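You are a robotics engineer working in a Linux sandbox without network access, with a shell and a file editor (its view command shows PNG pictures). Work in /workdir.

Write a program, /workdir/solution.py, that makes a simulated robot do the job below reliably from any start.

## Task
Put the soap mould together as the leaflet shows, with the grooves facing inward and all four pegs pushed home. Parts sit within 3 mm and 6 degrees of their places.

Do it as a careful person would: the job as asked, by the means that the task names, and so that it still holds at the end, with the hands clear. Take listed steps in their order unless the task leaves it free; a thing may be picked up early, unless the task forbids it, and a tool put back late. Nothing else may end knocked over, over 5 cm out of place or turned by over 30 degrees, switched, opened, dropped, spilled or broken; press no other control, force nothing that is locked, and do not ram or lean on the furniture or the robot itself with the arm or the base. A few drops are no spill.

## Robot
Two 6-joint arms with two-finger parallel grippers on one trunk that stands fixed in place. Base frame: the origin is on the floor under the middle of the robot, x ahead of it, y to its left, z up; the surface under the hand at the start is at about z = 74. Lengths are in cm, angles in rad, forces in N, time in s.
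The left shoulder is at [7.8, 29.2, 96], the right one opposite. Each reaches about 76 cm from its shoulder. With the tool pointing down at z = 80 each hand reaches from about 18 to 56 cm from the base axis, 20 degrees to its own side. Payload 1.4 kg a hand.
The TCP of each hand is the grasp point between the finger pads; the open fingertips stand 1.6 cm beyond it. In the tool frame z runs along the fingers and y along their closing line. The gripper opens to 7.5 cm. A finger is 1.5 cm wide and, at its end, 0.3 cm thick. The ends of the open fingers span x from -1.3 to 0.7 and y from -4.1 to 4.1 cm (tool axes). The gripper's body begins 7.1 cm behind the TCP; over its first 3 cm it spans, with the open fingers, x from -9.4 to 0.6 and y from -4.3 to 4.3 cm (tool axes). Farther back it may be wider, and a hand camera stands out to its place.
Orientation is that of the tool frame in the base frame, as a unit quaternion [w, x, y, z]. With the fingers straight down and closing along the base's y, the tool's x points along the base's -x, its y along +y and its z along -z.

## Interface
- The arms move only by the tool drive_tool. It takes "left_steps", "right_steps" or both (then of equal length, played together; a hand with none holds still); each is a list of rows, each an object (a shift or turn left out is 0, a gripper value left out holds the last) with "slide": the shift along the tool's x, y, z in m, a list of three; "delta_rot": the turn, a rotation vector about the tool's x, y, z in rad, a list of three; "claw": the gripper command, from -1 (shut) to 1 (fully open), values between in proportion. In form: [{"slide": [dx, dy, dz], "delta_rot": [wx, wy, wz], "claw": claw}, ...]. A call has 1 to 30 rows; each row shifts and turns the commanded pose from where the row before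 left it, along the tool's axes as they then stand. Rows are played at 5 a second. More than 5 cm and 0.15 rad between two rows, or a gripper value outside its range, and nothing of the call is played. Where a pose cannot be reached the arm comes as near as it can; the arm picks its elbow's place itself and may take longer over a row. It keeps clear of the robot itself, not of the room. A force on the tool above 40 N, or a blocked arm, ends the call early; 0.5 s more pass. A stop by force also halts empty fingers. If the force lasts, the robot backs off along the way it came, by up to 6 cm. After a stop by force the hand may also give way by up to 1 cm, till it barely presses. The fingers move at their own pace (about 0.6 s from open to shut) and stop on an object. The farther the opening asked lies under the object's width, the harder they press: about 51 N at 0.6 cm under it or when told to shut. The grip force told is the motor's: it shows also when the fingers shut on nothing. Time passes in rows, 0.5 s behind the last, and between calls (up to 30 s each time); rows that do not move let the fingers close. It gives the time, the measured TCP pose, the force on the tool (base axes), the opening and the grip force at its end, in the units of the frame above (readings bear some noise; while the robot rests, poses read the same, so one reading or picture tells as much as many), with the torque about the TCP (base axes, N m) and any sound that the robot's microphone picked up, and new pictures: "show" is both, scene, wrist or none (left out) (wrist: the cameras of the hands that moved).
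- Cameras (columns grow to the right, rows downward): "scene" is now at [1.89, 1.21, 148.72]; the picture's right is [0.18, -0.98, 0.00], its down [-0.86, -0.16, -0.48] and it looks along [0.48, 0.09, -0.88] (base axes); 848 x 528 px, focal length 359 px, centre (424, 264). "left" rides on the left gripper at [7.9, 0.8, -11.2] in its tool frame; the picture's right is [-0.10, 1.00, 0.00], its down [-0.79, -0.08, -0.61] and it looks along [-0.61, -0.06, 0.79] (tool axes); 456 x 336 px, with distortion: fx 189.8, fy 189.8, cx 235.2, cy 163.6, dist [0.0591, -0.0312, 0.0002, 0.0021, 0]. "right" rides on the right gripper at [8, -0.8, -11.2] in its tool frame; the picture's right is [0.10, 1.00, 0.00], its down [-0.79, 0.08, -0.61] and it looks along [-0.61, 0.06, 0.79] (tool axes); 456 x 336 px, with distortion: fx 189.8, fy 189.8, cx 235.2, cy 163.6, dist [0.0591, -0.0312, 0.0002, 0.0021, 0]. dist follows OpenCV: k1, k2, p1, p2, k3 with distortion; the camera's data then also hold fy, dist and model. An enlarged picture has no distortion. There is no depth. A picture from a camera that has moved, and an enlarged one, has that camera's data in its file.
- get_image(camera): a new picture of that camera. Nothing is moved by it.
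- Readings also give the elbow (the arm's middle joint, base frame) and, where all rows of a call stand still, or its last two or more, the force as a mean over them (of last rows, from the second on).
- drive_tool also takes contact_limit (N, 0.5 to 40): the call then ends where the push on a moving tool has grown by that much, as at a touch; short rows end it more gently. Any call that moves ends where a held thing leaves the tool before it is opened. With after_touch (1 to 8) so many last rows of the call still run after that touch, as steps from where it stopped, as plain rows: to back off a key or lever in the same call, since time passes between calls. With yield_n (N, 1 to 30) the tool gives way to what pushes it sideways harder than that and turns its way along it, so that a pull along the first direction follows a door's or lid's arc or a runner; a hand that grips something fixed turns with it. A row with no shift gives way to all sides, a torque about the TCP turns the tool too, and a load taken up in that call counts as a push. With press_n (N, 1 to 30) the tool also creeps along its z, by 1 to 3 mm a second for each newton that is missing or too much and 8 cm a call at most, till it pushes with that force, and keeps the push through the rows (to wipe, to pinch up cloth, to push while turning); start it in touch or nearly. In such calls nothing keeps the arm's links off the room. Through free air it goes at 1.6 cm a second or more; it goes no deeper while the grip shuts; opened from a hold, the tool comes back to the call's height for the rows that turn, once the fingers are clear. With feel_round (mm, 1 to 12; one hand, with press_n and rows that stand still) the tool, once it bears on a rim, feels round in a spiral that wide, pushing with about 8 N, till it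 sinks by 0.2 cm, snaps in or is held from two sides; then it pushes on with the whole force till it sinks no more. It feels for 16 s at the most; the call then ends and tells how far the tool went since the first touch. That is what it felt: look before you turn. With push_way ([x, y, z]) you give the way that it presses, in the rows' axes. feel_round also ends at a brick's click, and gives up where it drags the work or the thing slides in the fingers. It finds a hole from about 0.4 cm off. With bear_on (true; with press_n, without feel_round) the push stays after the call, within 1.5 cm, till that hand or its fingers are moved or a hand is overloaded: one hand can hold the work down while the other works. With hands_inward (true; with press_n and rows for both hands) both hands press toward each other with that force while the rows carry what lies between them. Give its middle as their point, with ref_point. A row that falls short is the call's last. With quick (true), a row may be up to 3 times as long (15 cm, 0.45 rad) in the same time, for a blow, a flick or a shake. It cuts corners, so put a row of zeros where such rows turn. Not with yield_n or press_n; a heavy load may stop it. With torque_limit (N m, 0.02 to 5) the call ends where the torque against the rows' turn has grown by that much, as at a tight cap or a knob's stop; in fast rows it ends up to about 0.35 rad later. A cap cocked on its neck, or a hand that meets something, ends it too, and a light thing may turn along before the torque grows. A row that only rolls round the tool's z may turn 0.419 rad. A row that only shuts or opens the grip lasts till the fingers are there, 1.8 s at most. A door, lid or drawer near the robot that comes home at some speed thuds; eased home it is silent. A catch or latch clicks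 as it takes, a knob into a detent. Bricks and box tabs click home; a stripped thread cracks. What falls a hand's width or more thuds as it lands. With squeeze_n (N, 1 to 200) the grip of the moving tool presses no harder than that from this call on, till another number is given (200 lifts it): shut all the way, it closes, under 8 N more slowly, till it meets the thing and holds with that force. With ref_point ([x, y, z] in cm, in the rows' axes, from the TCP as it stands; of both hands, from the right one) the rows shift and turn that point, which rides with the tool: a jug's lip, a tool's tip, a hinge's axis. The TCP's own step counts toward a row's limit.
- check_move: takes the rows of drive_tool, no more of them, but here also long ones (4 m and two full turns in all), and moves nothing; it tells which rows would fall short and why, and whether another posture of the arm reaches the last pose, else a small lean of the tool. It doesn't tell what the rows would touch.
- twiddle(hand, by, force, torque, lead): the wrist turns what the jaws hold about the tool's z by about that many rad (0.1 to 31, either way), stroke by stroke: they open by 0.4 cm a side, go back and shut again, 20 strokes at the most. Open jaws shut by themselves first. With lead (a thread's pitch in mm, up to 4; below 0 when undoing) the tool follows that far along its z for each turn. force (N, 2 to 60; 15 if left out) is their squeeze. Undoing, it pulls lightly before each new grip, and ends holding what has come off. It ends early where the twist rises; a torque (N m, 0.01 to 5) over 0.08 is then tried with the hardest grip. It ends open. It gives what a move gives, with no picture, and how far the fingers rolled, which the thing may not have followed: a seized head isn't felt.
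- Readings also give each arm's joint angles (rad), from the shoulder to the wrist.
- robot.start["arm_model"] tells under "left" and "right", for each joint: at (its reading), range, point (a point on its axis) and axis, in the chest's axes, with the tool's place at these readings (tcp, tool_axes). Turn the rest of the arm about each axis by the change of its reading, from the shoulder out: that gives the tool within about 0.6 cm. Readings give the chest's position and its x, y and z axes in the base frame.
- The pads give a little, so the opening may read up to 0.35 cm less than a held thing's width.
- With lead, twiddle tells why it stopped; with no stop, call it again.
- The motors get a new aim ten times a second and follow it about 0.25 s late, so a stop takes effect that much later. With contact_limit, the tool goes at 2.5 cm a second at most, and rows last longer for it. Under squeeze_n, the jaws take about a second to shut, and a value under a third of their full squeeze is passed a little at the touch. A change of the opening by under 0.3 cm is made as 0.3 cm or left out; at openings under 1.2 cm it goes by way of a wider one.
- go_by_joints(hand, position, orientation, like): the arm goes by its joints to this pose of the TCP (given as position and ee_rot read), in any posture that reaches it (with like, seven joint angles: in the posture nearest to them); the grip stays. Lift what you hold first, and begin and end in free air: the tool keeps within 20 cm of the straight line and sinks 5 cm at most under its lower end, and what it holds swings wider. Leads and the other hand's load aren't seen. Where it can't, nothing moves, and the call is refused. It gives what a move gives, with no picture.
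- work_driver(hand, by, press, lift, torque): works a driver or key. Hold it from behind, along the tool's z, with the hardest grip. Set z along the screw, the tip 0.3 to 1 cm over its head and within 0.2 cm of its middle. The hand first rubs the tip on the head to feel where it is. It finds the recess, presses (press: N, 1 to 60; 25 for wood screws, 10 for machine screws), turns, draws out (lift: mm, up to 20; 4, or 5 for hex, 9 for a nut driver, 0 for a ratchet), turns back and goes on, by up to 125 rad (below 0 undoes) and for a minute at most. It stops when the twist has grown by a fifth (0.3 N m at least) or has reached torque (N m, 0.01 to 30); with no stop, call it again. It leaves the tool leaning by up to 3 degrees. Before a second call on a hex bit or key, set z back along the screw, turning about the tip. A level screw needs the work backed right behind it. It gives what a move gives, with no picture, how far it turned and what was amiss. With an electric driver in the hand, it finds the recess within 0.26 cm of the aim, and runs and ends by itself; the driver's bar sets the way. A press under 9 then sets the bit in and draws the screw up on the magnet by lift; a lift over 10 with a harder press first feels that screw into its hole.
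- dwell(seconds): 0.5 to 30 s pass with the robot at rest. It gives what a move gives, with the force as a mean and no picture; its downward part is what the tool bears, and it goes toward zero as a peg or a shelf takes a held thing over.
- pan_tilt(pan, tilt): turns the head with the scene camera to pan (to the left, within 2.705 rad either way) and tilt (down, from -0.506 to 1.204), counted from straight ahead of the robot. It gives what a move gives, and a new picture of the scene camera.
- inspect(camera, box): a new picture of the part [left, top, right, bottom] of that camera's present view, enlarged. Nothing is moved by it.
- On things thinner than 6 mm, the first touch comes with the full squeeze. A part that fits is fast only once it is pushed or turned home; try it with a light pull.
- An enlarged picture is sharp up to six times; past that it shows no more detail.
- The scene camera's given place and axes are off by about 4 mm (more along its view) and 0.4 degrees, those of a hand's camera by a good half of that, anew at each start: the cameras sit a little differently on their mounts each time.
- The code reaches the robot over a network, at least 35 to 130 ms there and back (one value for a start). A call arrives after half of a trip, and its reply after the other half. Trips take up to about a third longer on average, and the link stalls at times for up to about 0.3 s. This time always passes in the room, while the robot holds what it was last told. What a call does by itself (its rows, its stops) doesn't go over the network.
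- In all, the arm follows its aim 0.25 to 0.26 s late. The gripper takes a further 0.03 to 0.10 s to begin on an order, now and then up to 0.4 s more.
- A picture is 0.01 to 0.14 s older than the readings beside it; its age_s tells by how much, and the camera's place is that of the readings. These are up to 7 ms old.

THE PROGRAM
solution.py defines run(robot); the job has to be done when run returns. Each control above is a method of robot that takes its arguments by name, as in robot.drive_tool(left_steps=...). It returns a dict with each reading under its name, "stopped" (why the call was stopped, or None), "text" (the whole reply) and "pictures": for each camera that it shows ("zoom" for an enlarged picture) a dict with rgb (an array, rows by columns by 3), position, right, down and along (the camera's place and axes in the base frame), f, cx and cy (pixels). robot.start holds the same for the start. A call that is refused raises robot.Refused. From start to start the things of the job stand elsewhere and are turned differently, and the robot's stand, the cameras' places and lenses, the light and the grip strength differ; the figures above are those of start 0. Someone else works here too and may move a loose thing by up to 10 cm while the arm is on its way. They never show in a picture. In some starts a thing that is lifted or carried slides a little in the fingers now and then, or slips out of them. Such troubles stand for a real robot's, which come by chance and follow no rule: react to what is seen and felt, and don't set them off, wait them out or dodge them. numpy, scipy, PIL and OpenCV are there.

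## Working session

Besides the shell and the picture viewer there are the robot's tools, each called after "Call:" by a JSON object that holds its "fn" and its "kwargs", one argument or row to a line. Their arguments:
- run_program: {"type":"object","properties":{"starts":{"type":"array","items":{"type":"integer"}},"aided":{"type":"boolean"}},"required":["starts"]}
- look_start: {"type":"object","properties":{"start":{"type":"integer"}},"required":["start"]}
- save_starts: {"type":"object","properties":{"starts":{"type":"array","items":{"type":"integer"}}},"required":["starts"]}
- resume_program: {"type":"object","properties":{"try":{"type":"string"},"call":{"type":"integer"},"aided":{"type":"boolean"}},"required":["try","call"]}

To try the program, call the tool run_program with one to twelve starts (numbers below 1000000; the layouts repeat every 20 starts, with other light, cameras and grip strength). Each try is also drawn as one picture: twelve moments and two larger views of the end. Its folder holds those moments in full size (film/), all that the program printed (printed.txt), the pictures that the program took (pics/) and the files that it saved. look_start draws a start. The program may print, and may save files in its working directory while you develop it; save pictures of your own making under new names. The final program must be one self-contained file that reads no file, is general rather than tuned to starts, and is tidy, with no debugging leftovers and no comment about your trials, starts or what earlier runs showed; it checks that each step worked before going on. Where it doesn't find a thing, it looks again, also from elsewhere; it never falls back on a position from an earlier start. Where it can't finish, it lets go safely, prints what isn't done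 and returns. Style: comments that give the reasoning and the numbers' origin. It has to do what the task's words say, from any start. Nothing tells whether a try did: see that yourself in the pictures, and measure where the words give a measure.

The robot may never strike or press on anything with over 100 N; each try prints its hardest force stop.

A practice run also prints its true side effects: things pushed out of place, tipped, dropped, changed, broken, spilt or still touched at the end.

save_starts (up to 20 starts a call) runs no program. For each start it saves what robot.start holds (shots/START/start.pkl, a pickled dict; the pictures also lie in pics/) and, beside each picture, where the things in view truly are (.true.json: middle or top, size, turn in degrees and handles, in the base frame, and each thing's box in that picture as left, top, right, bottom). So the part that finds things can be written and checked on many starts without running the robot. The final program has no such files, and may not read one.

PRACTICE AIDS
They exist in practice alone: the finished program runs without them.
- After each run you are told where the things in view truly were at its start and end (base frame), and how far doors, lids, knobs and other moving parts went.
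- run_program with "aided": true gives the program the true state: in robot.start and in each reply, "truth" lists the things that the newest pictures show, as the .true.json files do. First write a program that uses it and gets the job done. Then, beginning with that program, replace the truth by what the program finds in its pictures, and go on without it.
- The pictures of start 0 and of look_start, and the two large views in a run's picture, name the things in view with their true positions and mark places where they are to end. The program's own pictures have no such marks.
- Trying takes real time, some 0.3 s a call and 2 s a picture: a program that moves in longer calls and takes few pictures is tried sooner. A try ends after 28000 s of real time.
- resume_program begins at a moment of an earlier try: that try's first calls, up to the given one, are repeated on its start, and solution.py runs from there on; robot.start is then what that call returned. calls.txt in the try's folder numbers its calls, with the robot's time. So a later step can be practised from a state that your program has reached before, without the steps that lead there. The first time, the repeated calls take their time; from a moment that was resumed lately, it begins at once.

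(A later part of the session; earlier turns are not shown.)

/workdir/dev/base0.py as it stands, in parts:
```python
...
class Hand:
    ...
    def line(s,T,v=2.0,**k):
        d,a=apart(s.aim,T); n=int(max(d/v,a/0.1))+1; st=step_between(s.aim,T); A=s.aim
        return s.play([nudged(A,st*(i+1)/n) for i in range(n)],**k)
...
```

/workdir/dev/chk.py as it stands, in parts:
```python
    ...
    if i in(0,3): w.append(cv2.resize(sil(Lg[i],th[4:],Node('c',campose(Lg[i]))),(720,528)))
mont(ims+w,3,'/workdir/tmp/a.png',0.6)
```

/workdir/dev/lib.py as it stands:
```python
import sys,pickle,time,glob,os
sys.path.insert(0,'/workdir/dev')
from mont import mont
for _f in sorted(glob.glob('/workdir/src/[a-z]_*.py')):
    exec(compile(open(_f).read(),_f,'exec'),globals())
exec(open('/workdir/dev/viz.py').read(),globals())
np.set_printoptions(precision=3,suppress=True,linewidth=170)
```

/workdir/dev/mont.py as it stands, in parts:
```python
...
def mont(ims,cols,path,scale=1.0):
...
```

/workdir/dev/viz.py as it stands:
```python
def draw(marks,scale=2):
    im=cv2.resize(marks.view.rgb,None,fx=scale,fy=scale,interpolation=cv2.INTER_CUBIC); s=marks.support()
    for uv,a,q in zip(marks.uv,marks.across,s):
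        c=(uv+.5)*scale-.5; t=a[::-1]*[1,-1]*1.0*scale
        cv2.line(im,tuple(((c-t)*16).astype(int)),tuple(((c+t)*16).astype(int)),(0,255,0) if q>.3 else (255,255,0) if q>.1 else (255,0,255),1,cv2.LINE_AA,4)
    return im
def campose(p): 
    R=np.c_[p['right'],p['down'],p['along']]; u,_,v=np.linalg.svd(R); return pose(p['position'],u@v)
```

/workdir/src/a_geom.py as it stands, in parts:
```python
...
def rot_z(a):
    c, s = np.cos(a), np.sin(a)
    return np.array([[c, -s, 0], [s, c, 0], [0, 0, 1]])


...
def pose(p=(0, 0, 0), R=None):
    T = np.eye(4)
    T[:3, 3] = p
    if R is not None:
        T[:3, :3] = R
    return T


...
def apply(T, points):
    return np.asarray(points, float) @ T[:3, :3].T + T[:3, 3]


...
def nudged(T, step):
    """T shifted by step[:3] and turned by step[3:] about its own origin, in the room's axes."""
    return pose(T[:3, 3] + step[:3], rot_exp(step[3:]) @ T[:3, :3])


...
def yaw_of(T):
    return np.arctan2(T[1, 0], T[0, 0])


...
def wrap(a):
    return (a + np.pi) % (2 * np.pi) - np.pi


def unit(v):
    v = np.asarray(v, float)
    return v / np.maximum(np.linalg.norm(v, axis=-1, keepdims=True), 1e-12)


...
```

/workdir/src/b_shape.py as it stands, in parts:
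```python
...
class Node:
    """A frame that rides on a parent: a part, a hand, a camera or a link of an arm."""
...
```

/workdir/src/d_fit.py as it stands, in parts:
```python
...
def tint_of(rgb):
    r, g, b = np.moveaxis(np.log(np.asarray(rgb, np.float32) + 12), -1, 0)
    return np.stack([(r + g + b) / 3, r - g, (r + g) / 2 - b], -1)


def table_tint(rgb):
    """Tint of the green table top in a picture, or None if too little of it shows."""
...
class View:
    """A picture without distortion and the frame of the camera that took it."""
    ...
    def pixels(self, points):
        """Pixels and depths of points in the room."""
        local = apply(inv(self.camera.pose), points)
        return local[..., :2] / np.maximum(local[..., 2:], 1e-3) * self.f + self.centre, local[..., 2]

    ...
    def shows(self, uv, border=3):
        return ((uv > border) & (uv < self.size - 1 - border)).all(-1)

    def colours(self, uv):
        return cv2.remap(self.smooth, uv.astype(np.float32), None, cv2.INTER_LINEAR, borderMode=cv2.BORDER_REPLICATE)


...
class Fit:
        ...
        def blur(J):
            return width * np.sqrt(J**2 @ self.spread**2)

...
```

```bash
cd /workdir && mkdir -p data && for i in $(seq 0 19); do cp runs/00[89]_start$i/data.pkl data/s$i.pkl; done; ls data | wc -l
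cd dev && cat mont.py && cat > ortho2.py <<'E'
from lib import *
def load(k): return pickle.load(open(f'/workdir/data/s{k}.pkl','rb'))
def ortho(k,z=74,res=5):
    D=load(k); tiles=[p for n,p in D if n=='tile']
    xs=np.arange(95,15,-1/res); ys=np.arange(92,-62,-1/res)
    X=np.stack(np.broadcast_arrays(xs[:,None],ys[None,:],z),-1).astype(float)
    out=np.zeros(X.shape,np.uint8); best=np.zeros(X.shape[:2])
    for p in [dict(D)['scene']]+tiles:
        v=View(p,Node('c',campose(p)),None); uv,d=v.pixels(X)
        m=np.minimum(uv,v.size-uv).min(-1)*(1 if p in tiles else 1e-4) if False else np.minimum(uv,v.size-uv).min(-1)*(p['f']/1100)**6
        im=cv2.remap(p['rgb'],uv.astype(np.float32),None,cv2.INTER_LINEAR); ok=m>best; out[ok]=im[ok]; best[ok]=m[ok]
    cv2.putText(out,str(k),(5,20),0,.7,(255,0,0),2)
    return out
if __name__=='__main__':
    mont([ortho(int(k)) for k in sys.argv[1:]],2,'/workdir/tmp/a.png',1)
E
python ortho2.py 2 7 11 12 17 18
```

```text
20
import numpy as np, cv2
def mont(ims,cols,path,scale=1.0):
    h=max(i.shape[0] for i in ims); w=max(i.shape[1] for i in ims)
    rows=(len(ims)+cols-1)//cols
    M=np.zeros((rows*h,cols*w,3),np.uint8)
    for k,i in enumerate(ims):
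        M[(k//cols)*h:(k//cols)*h+i.shape[0],(k%cols)*w:(k%cols)*w+i.shape[1]]=i
    if scale!=1: M=cv2.resize(M,None,fx=scale,fy=scale,interpolation=cv2.INTER_AREA if scale<1 else cv2.INTER_CUBIC)
    cv2.imwrite(path,M[:,:,::-1])
```

View /workdir/tmp/a.png

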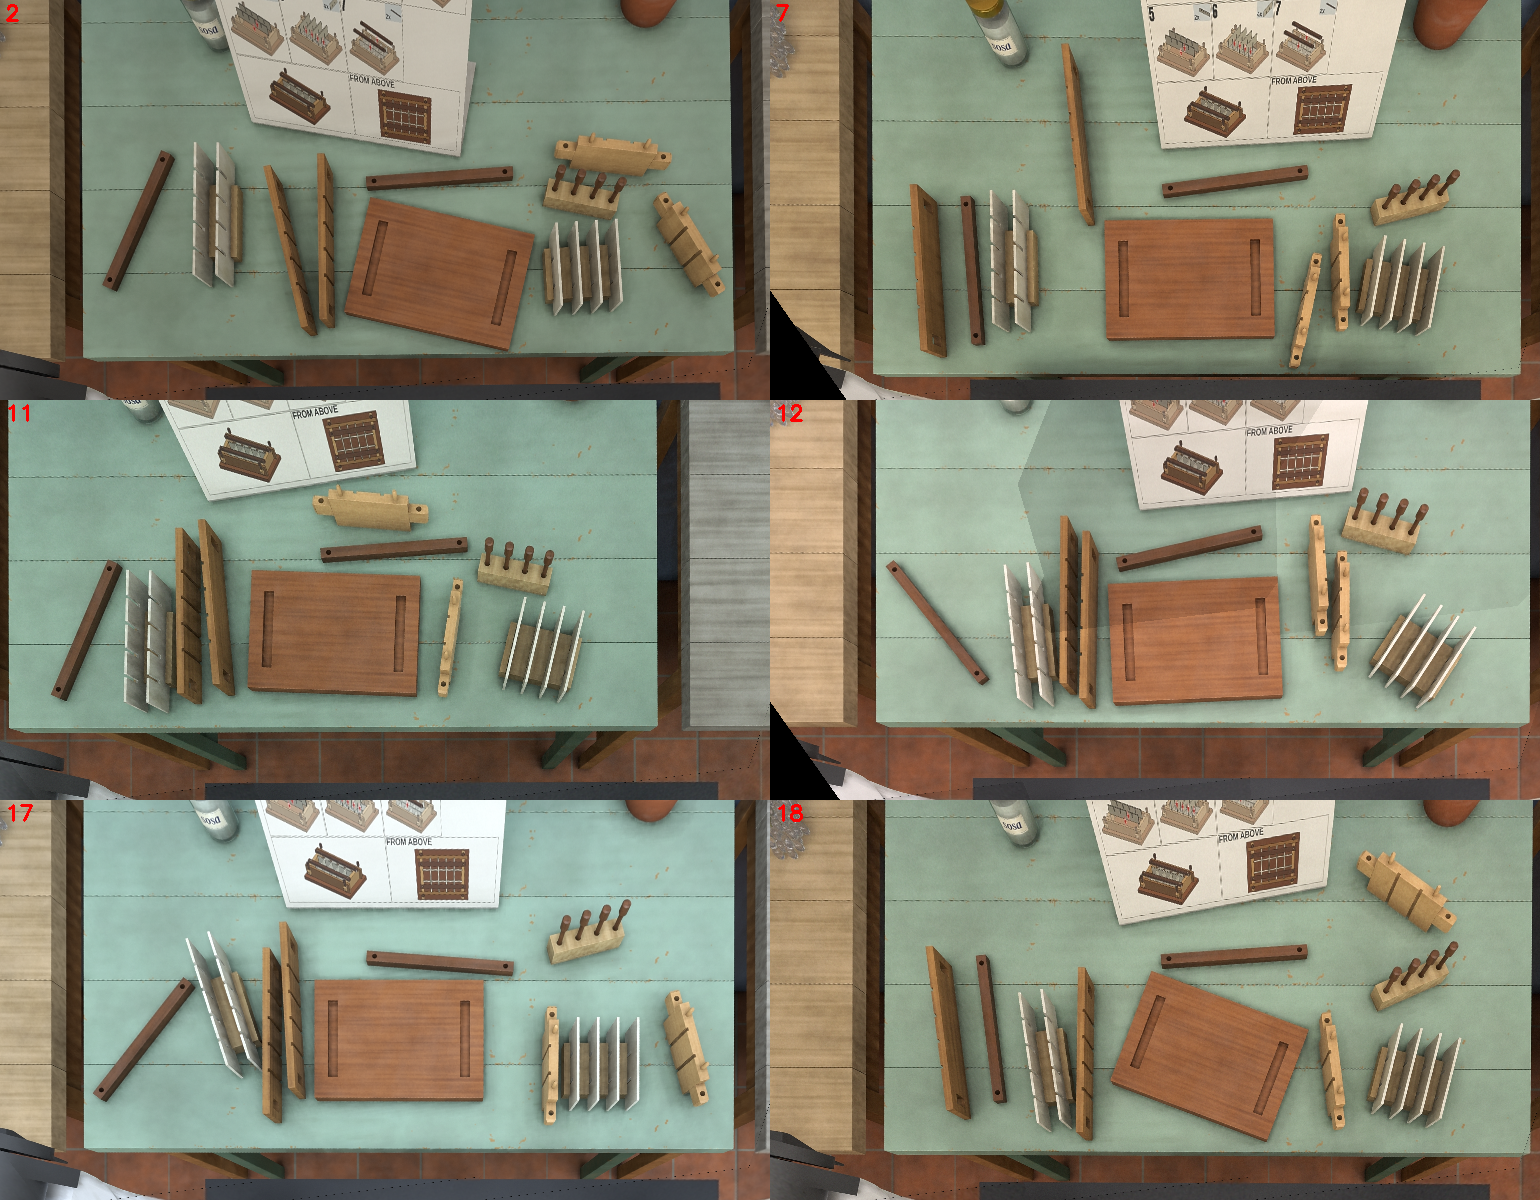

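```bash
cd /workdir && cat > src/e_survey.py <<'E'
# ---------------------------------------------------------------------------
# Searching the table in the pictures of the head camera.
# ---------------------------------------------------------------------------

class TableMap:
    """The head camera's pictures, redrawn as if seen from straight above."""

    PX = 4                                  # pixels per cm
    LOW, HIGH = np.array([12.0, -64.0]), np.array([92.0, 94.0])

    def __init__(self, views):
        self.views, self.layers = views, {}
        self.xy = np.stack(np.meshgrid(*[np.arange(a, b, 1 / self.PX) for a, b in zip(self.LOW, self.HIGH)],
                                       indexing="ij"), -1)

    def tints(self, height):
        """Tints relative to the table top. Faces at this height above it show in their true places."""
        if height not in self.layers:
            points = np.dstack([self.xy, np.full(self.xy.shape[:2], TABLE_Z + height)])
            layer, inmost = np.zeros(points.shape, np.float32), np.zeros(points.shape[:2])
            for view in self.views:
                uv = view.pixels(points)[0].astype(np.float32)
                border = np.minimum(uv, view.size - 1 - uv).min(-1)
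                use = border > inmost
                seen = cv2.remap(cv2.GaussianBlur(view.rgb, (0, 0), 1.0), uv, None, cv2.INTER_LINEAR)
                layer[use], inmost[use] = tint_of(seen[use]) - view.table, border[use]
            self.layers[height] = layer
        return self.layers[height]

    def likeness(self, height, material):
        off = (((self.tints(height) - TINTS[material]) / TINT_SPREAD[material]) ** 2).sum(-1)
        return np.exp(-0.25 * off).astype(np.float32)

    def rectangles(self, length, width, height, material, count):
        """The likeliest places (x, y, yaw) of a level face of this size and material, best first."""
        layer = np.dstack([self.tints(height) * np.float32([1, 3, 2]), self.likeness(height, material)])
        long, wide = length * self.PX, width * self.PX
        middle = np.array(layer.shape[1::-1]) / 2

        def edges(image, dx, dy):
            square = cv2.transform(cv2.Sobel(image, cv2.CV_32F, dx, dy, scale=0.25) ** 2, np.float32([[1, 1, 1, 0]]))
            return square / (square + 0.2**2)

        def moved(image, dx, dy):
            return cv2.warpAffine(image, np.float32([[1, 0, dx], [0, 1, dy]]), image.shape[::-1])

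        found = []
        for yaw in np.arange(0, 180, 2) * DEG:
            # Turned so that the face's length runs along the rows, its sides and ends are sums over boxes.
            R = np.array([[np.sin(yaw), np.cos(yaw)], [np.cos(yaw), -np.sin(yaw)]])
            size = (2 * abs(R) @ middle).astype(int)
            turned = cv2.warpAffine(layer, np.c_[R, size / 2 - R @ middle], tuple(size))
            ends, sides = edges(turned, 1, 0), edges(turned, 0, 1)
            sides = np.maximum(cv2.blur(sides - 0.5 * ends, (int(long) | 1, 1)), 0)
            ends = cv2.blur(ends, (3, int(wide) | 1))
            score = cv2.blur(turned[..., 3], (int(long) | 1, max(int(wide) - 2, 0) | 1))
            score *= np.sqrt((moved(sides, 0, wide / 2) + 0.05) * (moved(sides, 0, -wide / 2) + 0.05))
            score *= 0.5 + moved(ends, long / 2, 0) + moved(ends, -long / 2, 0)
            peaks = np.argwhere((score == cv2.dilate(score, np.ones((5, 9)))) & (score > 0.05))
            places = ((peaks[:, ::-1] - size / 2) @ R + middle)[:, ::-1] / self.PX + self.LOW
            found += [(s, *p, yaw) for s, p in zip(score[tuple(peaks.T)], places)]
        kept = []
        for _, x, y, yaw in sorted(found, reverse=True):
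            place = pose([x, y, TABLE_Z], rot_z(yaw))
            gaps = [abs(apply(inv(other), place[:3, 3])) for other in kept]
            if not any(gap[0] < 2.5 and gap[1] < 0.8 for gap in gaps):
                kept.append(place)
            if len(kept) == count:
                break
        return kept
E
cd dev && cat > data.py <<'E'
from lib import *
def load(k): return pickle.load(open(f'/workdir/data/s{k}.pkl','rb'))
KIND={'soap mould base':('base',0,.9),'mould end board':('end board',90,3.6),'mould side board':('side board',180,2.5),'long divider':('long divider',0,2.5),'top batten':('batten',0,.65),'short divider':('short divider',90,2.5),'mould peg':('peg',0,3.7)}
def truths(tr):
    out=[]
    for t in tr:
        if t['name'] in KIND:
            k,dy,h=KIND[t['name']]; m=t.get('middle'); out.append((k,pose([m[0],m[1],m[2]-h],rot_z((t['turn']+dy)*DEG))))
    return out
def views_of(k):
    D=load(k); S=dict(D)['scene']; cam=Node('head',campose(S)); V=[]
    base=table_tint(S['rgb'])
    for n,p in D:
        if n=='tile':
            t=table_tint(p['rgb']); V.append(View(p,Node('zoom',inv(cam.pose)@campose(p),None,cam),base if t is None else t))
    return cam,V,D
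E
python - <<'E'
from data import *
D=load(0); print(dict(D)['truth'][0]); 
E
```

```text
{'name': 'soap mould base', 'centre': [40.9, 15.8, 74.9], 'size': [33.0, 23.0, 1.8], 'yaw': -87.0, 'tilt': 0, 'foot_top_z': [74.0, 75.8]}
```

```bash
cd /workdir/dev && sed -i "s/t.get('middle')/t['centre']/; s/t\['turn'\]/t['yaw']/" data.py && cat > det0.py <<'E'
from data import *
CUE={'base':(33,23,1.8),'end board':(14.82,1.8,5.58),'side board':(31,1.4,5),'batten':(29,2,1.3),'long divider':(24.6,.5,5.6),'short divider':(15.4,.5,5.6),'peg block':(14,3.6,2.75)}
for k in map(int,sys.argv[1:]):
    cam,V,D=views_of(k); M=TableMap(V); tr=truths(dict(D)['truth']); t0=time.time(); s=''
    for kind,(L,W,H) in CUE.items():
        C=M.rectangles(L,W,H,SHAPES[kind].material,12)
        if kind=='peg block':
            P=np.array([T[:3,3] for n,T in tr if n=='peg']); d=[np.linalg.norm(P[:,:2]-c[:2,3],axis=1).min() for c in C]; s+=f' blk {[i for i,x in enumerate(d) if x<2.6]}'; continue
        s+=f' | {kind[:7]}'
        for n,T in tr:
            if n==kind:
                e=[(abs(apply(inv(T),c[:3,3])),abs(wrap(2*(yaw_of(c)-yaw_of(T))))/2) for c in C]
                ok=[i for i,(d,a) in enumerate(e) if d[0]<2.0 and d[1]<1.1 and a<4*DEG]
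                s+=f' {ok[0] if ok else "MISS"}'
    print(k,s,f'{time.time()-t0:.1f}s',flush=True)
E
(OMP_NUM_THREADS=1 python det0.py $(seq 0 9) > ../tmp/o1 &  OMP_NUM_THREADS=1 python det0.py $(seq 10 19) > ../tmp/o2; wait); cat ../tmp/o1 ../tmp/o2
```

```text
0  | base 0 | end boa MISS 3 | side bo 1 0 | batten 1 0 | long di 0 1 | short d 2 0 1 3 blk [0, 1, 8] 14.9s
1  | base 0 | end boa 1 0 | side bo 1 0 | batten 1 0 | long di 1 0 | short d 1 0 2 3 blk [0, 1, 8] 14.8s
2  | base 0 | end boa 1 0 | side bo 0 1 | batten 1 0 | long di 1 0 | short d 3 2 0 1 blk [0, 8] 14.8s
3  | base 0 | end boa MISS 2 | side bo 1 0 | batten 1 0 | long di 0 1 | short d 4 1 0 2 blk [0, 6] 14.6s
4  | base 0 | end boa 0 MISS | side bo 1 0 | batten 0 1 | long di MISS MISS | short d 3 1 0 2 blk [0, 8, 9] 14.9s
5  | base 0 | end boa 2 0 | side bo 1 0 | batten 1 0 | long di 0 1 | short d 0 1 2 3 blk [0, 8] 14.7s
6  | base 0 | end boa 1 0 | side bo 1 0 | batten 1 0 | long di 1 0 | short d 2 1 0 3 blk [0] 15.0s
7  | base 0 | end boa 0 1 | side bo 1 0 | batten 1 0 | long di 1 0 | short d MISS MISS 1 MISS blk [0, 2] 14.8s
8  | base 0 | end boa 1 0 | side bo 1 0 | batten 1 0 | long di 1 0 | short d 3 2 0 1 blk [0, 1, 10] 14.8s
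9  | base 0 | end boa 0 MISS | side bo 1 0 | batten 1 0 | long di 0 1 | short d 3 0 1 2 blk [0, 1, 7] 14.7s
10  | base 0 | end boa 1 0 | side bo 1 0 | batten 1 0 | long di 0 1 | short d 1 2 0 3 blk [0, 3] 15.1s
11  | base 0 | end boa 2 MISS | side bo 1 0 | batten 1 0 | long di 0 1 | short d 1 0 2 5 blk [2] 14.7s
12  | base 0 | end boa 1 0 | side bo 1 0 | batten 0 1 | long di 0 1 | short d 8 2 1 0 blk [0, 1] 14.7s
13  | base 0 | end boa 2 0 | side bo 1 0 | batten 1 0 | long di 0 1 | short d 3 0 1 2 blk [0, 11] 14.4s
14  | base 0 | end boa 2 1 | side bo 1 0 | batten 1 0 | long di 1 0 | short d 1 0 2 3 blk [2, 3] 14.9s
15  | base 0 | end boa 2 0 | side bo 1 0 | batten 1 0 | long di 1 0 | short d 2 1 0 3 blk [0, 4] 14.7s
16  | base 0 | end boa 2 1 | side bo 1 0 | batten 0 1 | long di 1 0 | short d 1 3 0 2 blk [1, 11] 14.7s
17  | base 0 | end boa 1 0 | side bo 1 0 | batten 0 1 | long di 0 1 | short d 1 2 0 3 blk [2, 5] 14.8s
18  | base 0 | end boa 0 1 | side bo 1 MISS | batten 1 MISS | long di 1 0 | short d 2 1 0 3 blk [0, 9] 15.0s
19  | base 0 | end boa 1 0 | side bo 0 1 | batten 1 0 | long di MISS 0 | short d 0 1 2 3 blk [2] 14.8s
```

```bash
cd /workdir/dev && cat > det1.py <<'E'
from data import *
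CUE={'base':(33,23,1.8),'end board':(14.82,1.8,5.58),'side board':(31,1.4,5),'batten':(29,2,1.3),'long divider':(24.6,.5,5.6),'short divider':(15.4,.5,5.6),'peg block':(14,3.6,2.75)}
ims=[]
for k,kind in [(0,'end board'),(4,'long divider'),(7,'short divider'),(18,'batten')]:
    cam,V,D=views_of(k); M=TableMap(V); L,W,H=CUE[kind]; print([v.table for v in V])
    t=M.tints(H); a=np.clip(np.exp(t[...,:1]+np.dstack([t[...,2]/3+t[...,1]/2,t[...,2]/3-t[...,1]/2,-2*t[...,2]/3]))*140,0,255).astype(np.uint8)
    b=np.dstack([(M.likeness(H,SHAPES[kind].material)*255).astype(np.uint8)]*3)
    for c in M.rectangles(L,W,H,SHAPES[kind].material,6):
        P=(apply(c,[[-L/2,0,0],[L/2,0,0]])[:,:2]-M.LOW)*M.PX; cv2.line(b,tuple(P[0,::-1].astype(int)),tuple(P[1,::-1].astype(int)),(255,0,0),1)
    ims+=[a[::-1,::-1].copy(),b[::-1,::-1].copy()]
mont(ims,2,'../tmp/a.png',1.1)
E
python det1.py
```

```text
[array([ 5.229, -0.162,  0.019], dtype=float32), array([ 5.212, -0.162,  0.018], dtype=float32), array([ 5.222, -0.166,  0.017], dtype=float32), array([ 5.252, -0.164,  0.015], dtype=float32), array([ 5.243, -0.168,  0.012], dtype=float32), array([ 5.245, -0.17 ,  0.012], dtype=float32)]
[array([ 5.092, -0.101,  0.093], dtype=float32), array([ 5.086, -0.106,  0.091], dtype=float32), array([ 5.106, -0.105,  0.09 ], dtype=float32), array([ 5.116, -0.105,  0.086], dtype=float32), array([ 5.114, -0.109,  0.086], dtype=float32), array([ 5.1  , -0.109,  0.085], dtype=float32)]
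[array([ 5.067, -0.096,  0.117], dtype=float32), array([ 5.015, -0.102,  0.116], dtype=float32), array([ 5.035, -0.103,  0.116], dtype=float32), array([ 5.083, -0.098,  0.111], dtype=float32), array([ 5.05 , -0.105,  0.108], dtype=float32), array([ 5.041, -0.108,  0.106], dtype=float32)]
[array([ 5.104, -0.1  ,  0.091], dtype=float32), array([ 5.08 , -0.102,  0.089], dtype=float32), array([ 5.069, -0.105,  0.087], dtype=float32), array([ 5.126, -0.102,  0.089], dtype=float32), array([ 5.108, -0.107,  0.084], dtype=float32), array([ 5.088, -0.108,  0.081], dtype=float32)]
```

View /workdir/tmp/a.png

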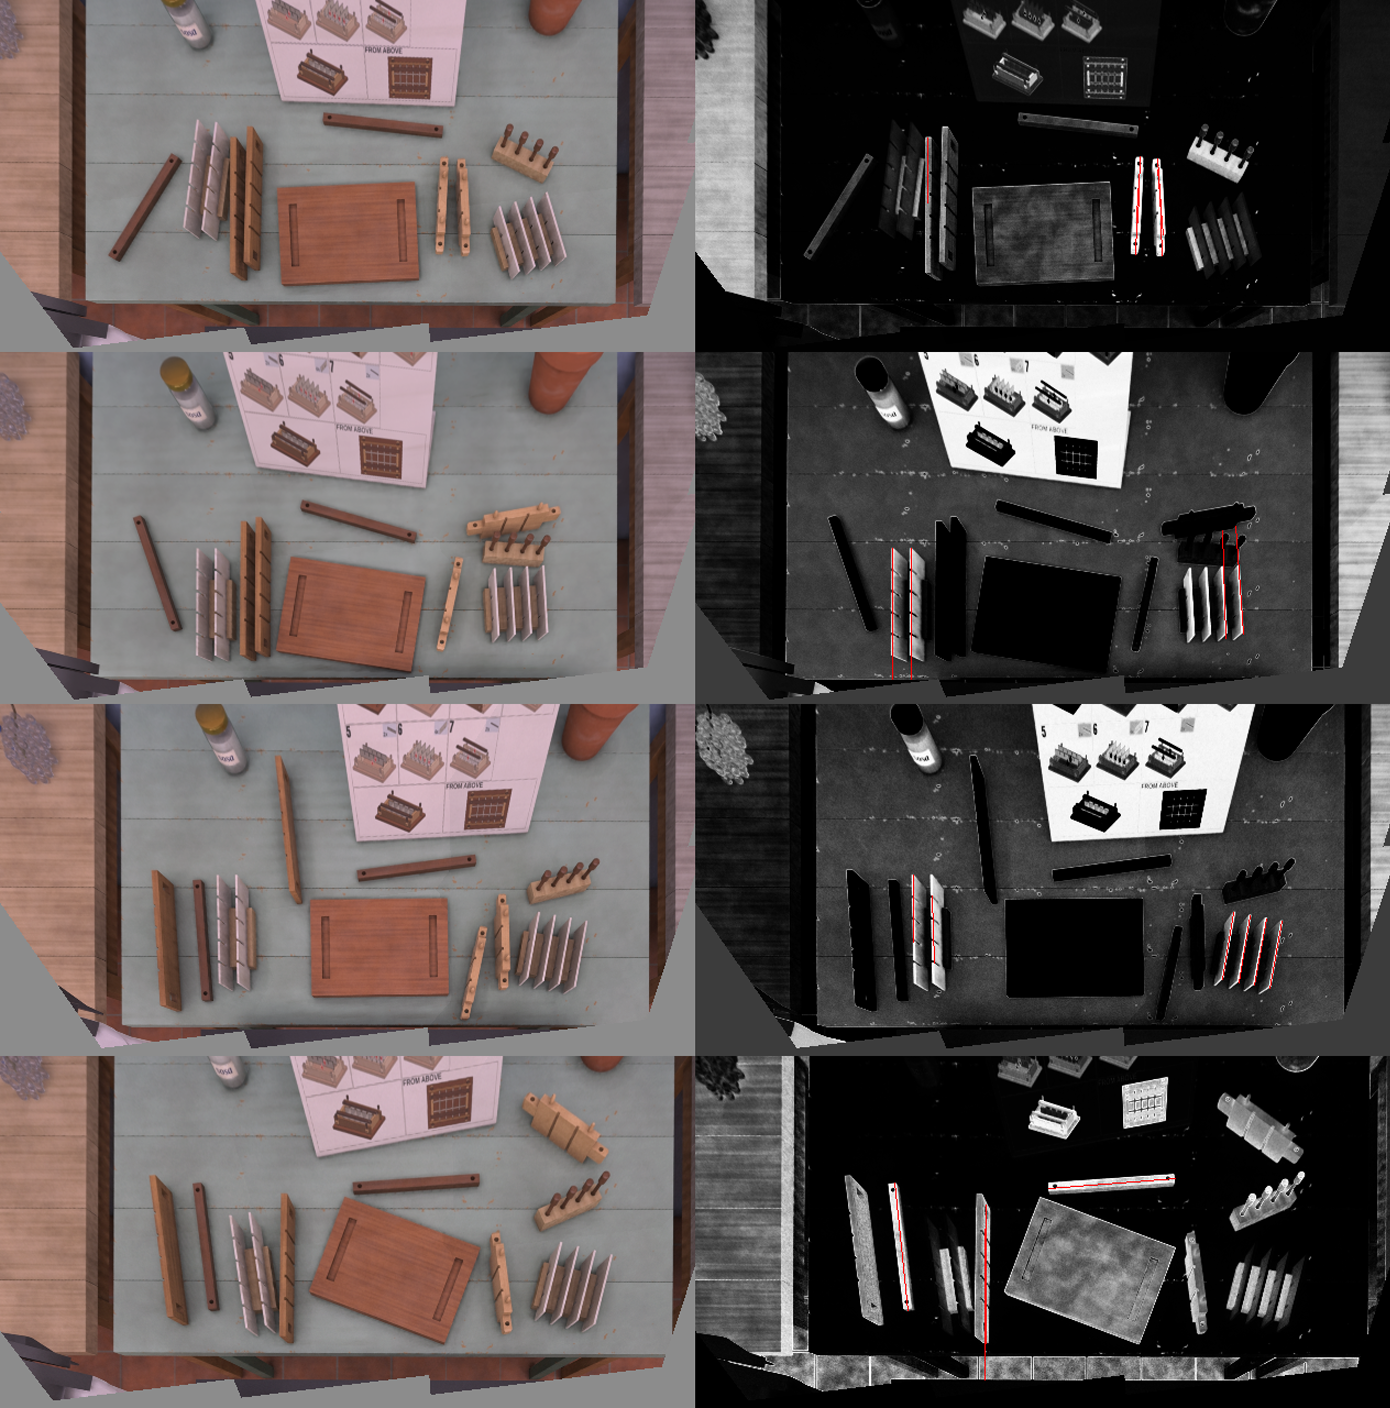

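```bash
cd /workdir/dev && python - <<'E'
from data import *
ims=[]
for k in (0,4,9,12):
    D=dict(load(k))
    for s in ('left','right'):
        p=D['fing'+s]; v=View(p,Node('c',inv(p['T'])@campose(p)),None); im=cv2.resize(p['rgb'],None,fx=1,fy=1).copy()
        im=np.clip((im/255.)**.6*255,0,255).astype(np.uint8)
        for sd in (-1,1):
            for z,back,th in FINGER_SECTIONS[:3]:
                for P in ([FINGER_FRONT,0,z],[FINGER_FRONT,th,z],[back,0,z]):
                    uv,_=v.pixels(np.array([P[0],sd*(P[1]+p['gap']/2),P[2]])); cv2.circle(im,tuple(np.round(uv).astype(int)),2,(255,0,0),-1)
        ims.append(im)
print(p['f'],p['gap'],inv(p['T'])@campose(p))
mont(ims,4,'../tmp/a.png',1)
E
```

```text
456.2 7.49 [[  0.098  -0.788  -0.608   7.997]
 [  0.995   0.078   0.059  -0.598]
 [  0.001  -0.611   0.792 -11.191]
 [  0.      0.      0.      1.   ]]
```

View /workdir/tmp/a.png

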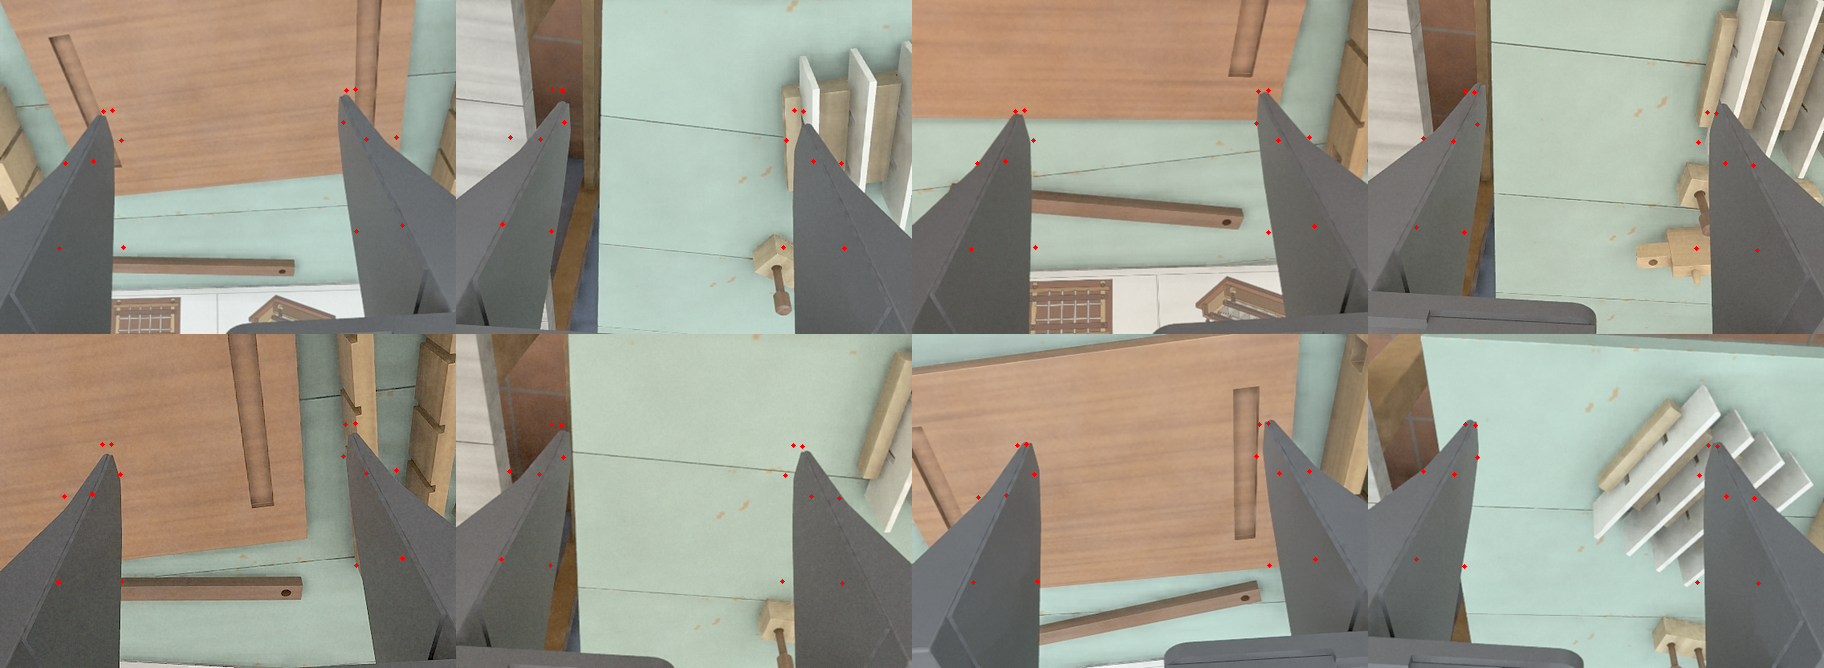

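```bash
cd /workdir/dev && cat > fing.py <<'E'
from data import *
from scipy.optimize import least_squares
from scipy.sparse import lil_matrix
Z=np.array([1.6,0.6,-0.6,-2.0,-3.6]); S=[]; tints=[]
for k in range(20):
    D=dict(load(k))
    for s in ('left','right'):
        p=D['fing'+s]; v=View(p,Node('c',inv(p['T'])@campose(p)),None); t=tint_of(cv2.GaussianBlur(p['rgb'],(0,0),1))
        pts=[]
        for sd in (-1,1):
            uv,_=v.pixels(np.array([0,sd*4.0,-1.1])); c=t[int(uv[1]),int(uv[0])]
            tt=table_tint(D['full'+s]['rgb'])
            if tt is not None: tints.append(c-tt)
            m=((np.abs(t[...,1]-c[1])<.06)&(np.abs(t[...,2]-c[2])<.09)&(t[...,0]<c[0]+.35)).astype(np.uint8)
            m=cv2.morphologyEx(m,cv2.MORPH_OPEN,np.ones((3,3))); n,l=cv2.connectedComponents(m); m=(l==l[int(uv[1]),int(uv[0])]).astype(np.uint8)
            C=max(cv2.findContours(m,cv2.RETR_EXTERNAL,cv2.CHAIN_APPROX_NONE)[0],key=len)[:,0].astype(float)
            g=cv2.GaussianBlur(m.astype(np.float32),(0,0),2); G=np.dstack([cv2.Sobel(g,-1,1,0),cv2.Sobel(g,-1,0,1)])[C[:,1].astype(int),C[:,0].astype(int)]; N=-unit(G)
            ok=v.shows(C,8)&(C[:,1]<285); C,N=C[ok][::3],N[ok][::3]
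            if not len(C): pts.append(C); continue
            line=C[:,None]+np.arange(-4,6)[:,None]*N[:,None]; col=v.colours(line); ch=np.linalg.norm(col[:,2:]-col[:,:-2],axis=2); w=ch**4; off=(w*np.arange(-3,5)).sum(1)/w.sum(1)
            good=ch.max(1)>40; pts.append((C+off[:,None]*N)[good])
        S.append((v,p['gap'],pts,v.camera.local.copy()))
print('tint',np.median(tints,0),np.std(tints,0))
def poly(P,sd,gap):
    th,b=P[:5],P[5:10]; f=P[10]
    o=np.c_[np.full(5,f),th,Z][::-1]; i=np.c_[b,np.zeros(5),Z]; Q=np.vstack([o,[[f,0,Z[0]]],i]); Q[:,1]=sd*(Q[:,1]+gap/2); return Q
def res(x):
    R=[]
    for k,(v,gap,pts,T0) in enumerate(S):
        d=x[11+6*k:17+6*k]; v.camera.local=nudged(T0,d)
        for sd,C in zip((-1,1),pts):
            uv,_=v.pixels(poly(x[:11],sd,gap)); a,b=uv[:-1],uv[1:]; u=np.clip(((C[:,None]-a)*(b-a)).sum(2)/((b-a)**2).sum(1),0,1); e=C[:,None]-a-u[...,None]*(b-a); n=np.linalg.norm(e,axis=2); j=n.argmin(1); ee=e[np.arange(len(C)),j]; t=(b-a)[j]
            r=n.min(1)*np.sign(ee[:,0]*t[:,1]-ee[:,1]*t[:,0]); R.append(np.arctan(r/3)*3/2)
        R.append(d/np.r_[.15,.15,.15,.003,.003,.003])
    return np.concatenate(R)
x=np.r_[.25,.4,.6,1.0,1.7,-.5,-1.3,-2.3,-3.7,-5.4,.6,np.zeros(240)]
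sp=lil_matrix((len(res(x)),len(x))); sp[:,:11]=1; r=0
for k,(v,gap,pts,T0) in enumerate(S):
    n=sum(map(len,pts))+6; sp[r:r+n,11+6*k:17+6*k]=1; r+=n
o=least_squares(res,x,jac_sparsity=sp,x_scale=np.r_[np.full(11,.1),np.tile([.1,.1,.1,.003,.003,.003],40)],max_nfev=60); x=o.x
print(x[:11],np.median(abs(o.fun))*2); d=x[11:].reshape(-1,6); print(d.mean(0),d.std(0)); pickle.dump(d,open('../tmp/mounts.pkl','wb'))
res(x); ims=[]
for v,gap,pts,T0 in S[:4]:
    im=v.rgb.copy()
    for sd in (-1,1): cv2.polylines(im,[(v.pixels(poly(x[:11],sd,gap))[0]*16).astype(np.int32)],False,(255,0,0),1,cv2.LINE_AA,4)
    ims.append(im)
mont(ims,4,'../tmp/a.png',1)
E
python fing.py
```

```text
tint [-0.915  0.153 -0.001] [0.102 0.027 0.055]
[ 0.28   0.474  0.65   1.129  1.838 -0.391 -1.361 -2.21  -3.107 -3.804  0.668] 0.23589533066331422
[ 0.    -0.111  0.108  0.     0.     0.001] [0.176 0.164 0.19  0.001 0.001 0.001]
```

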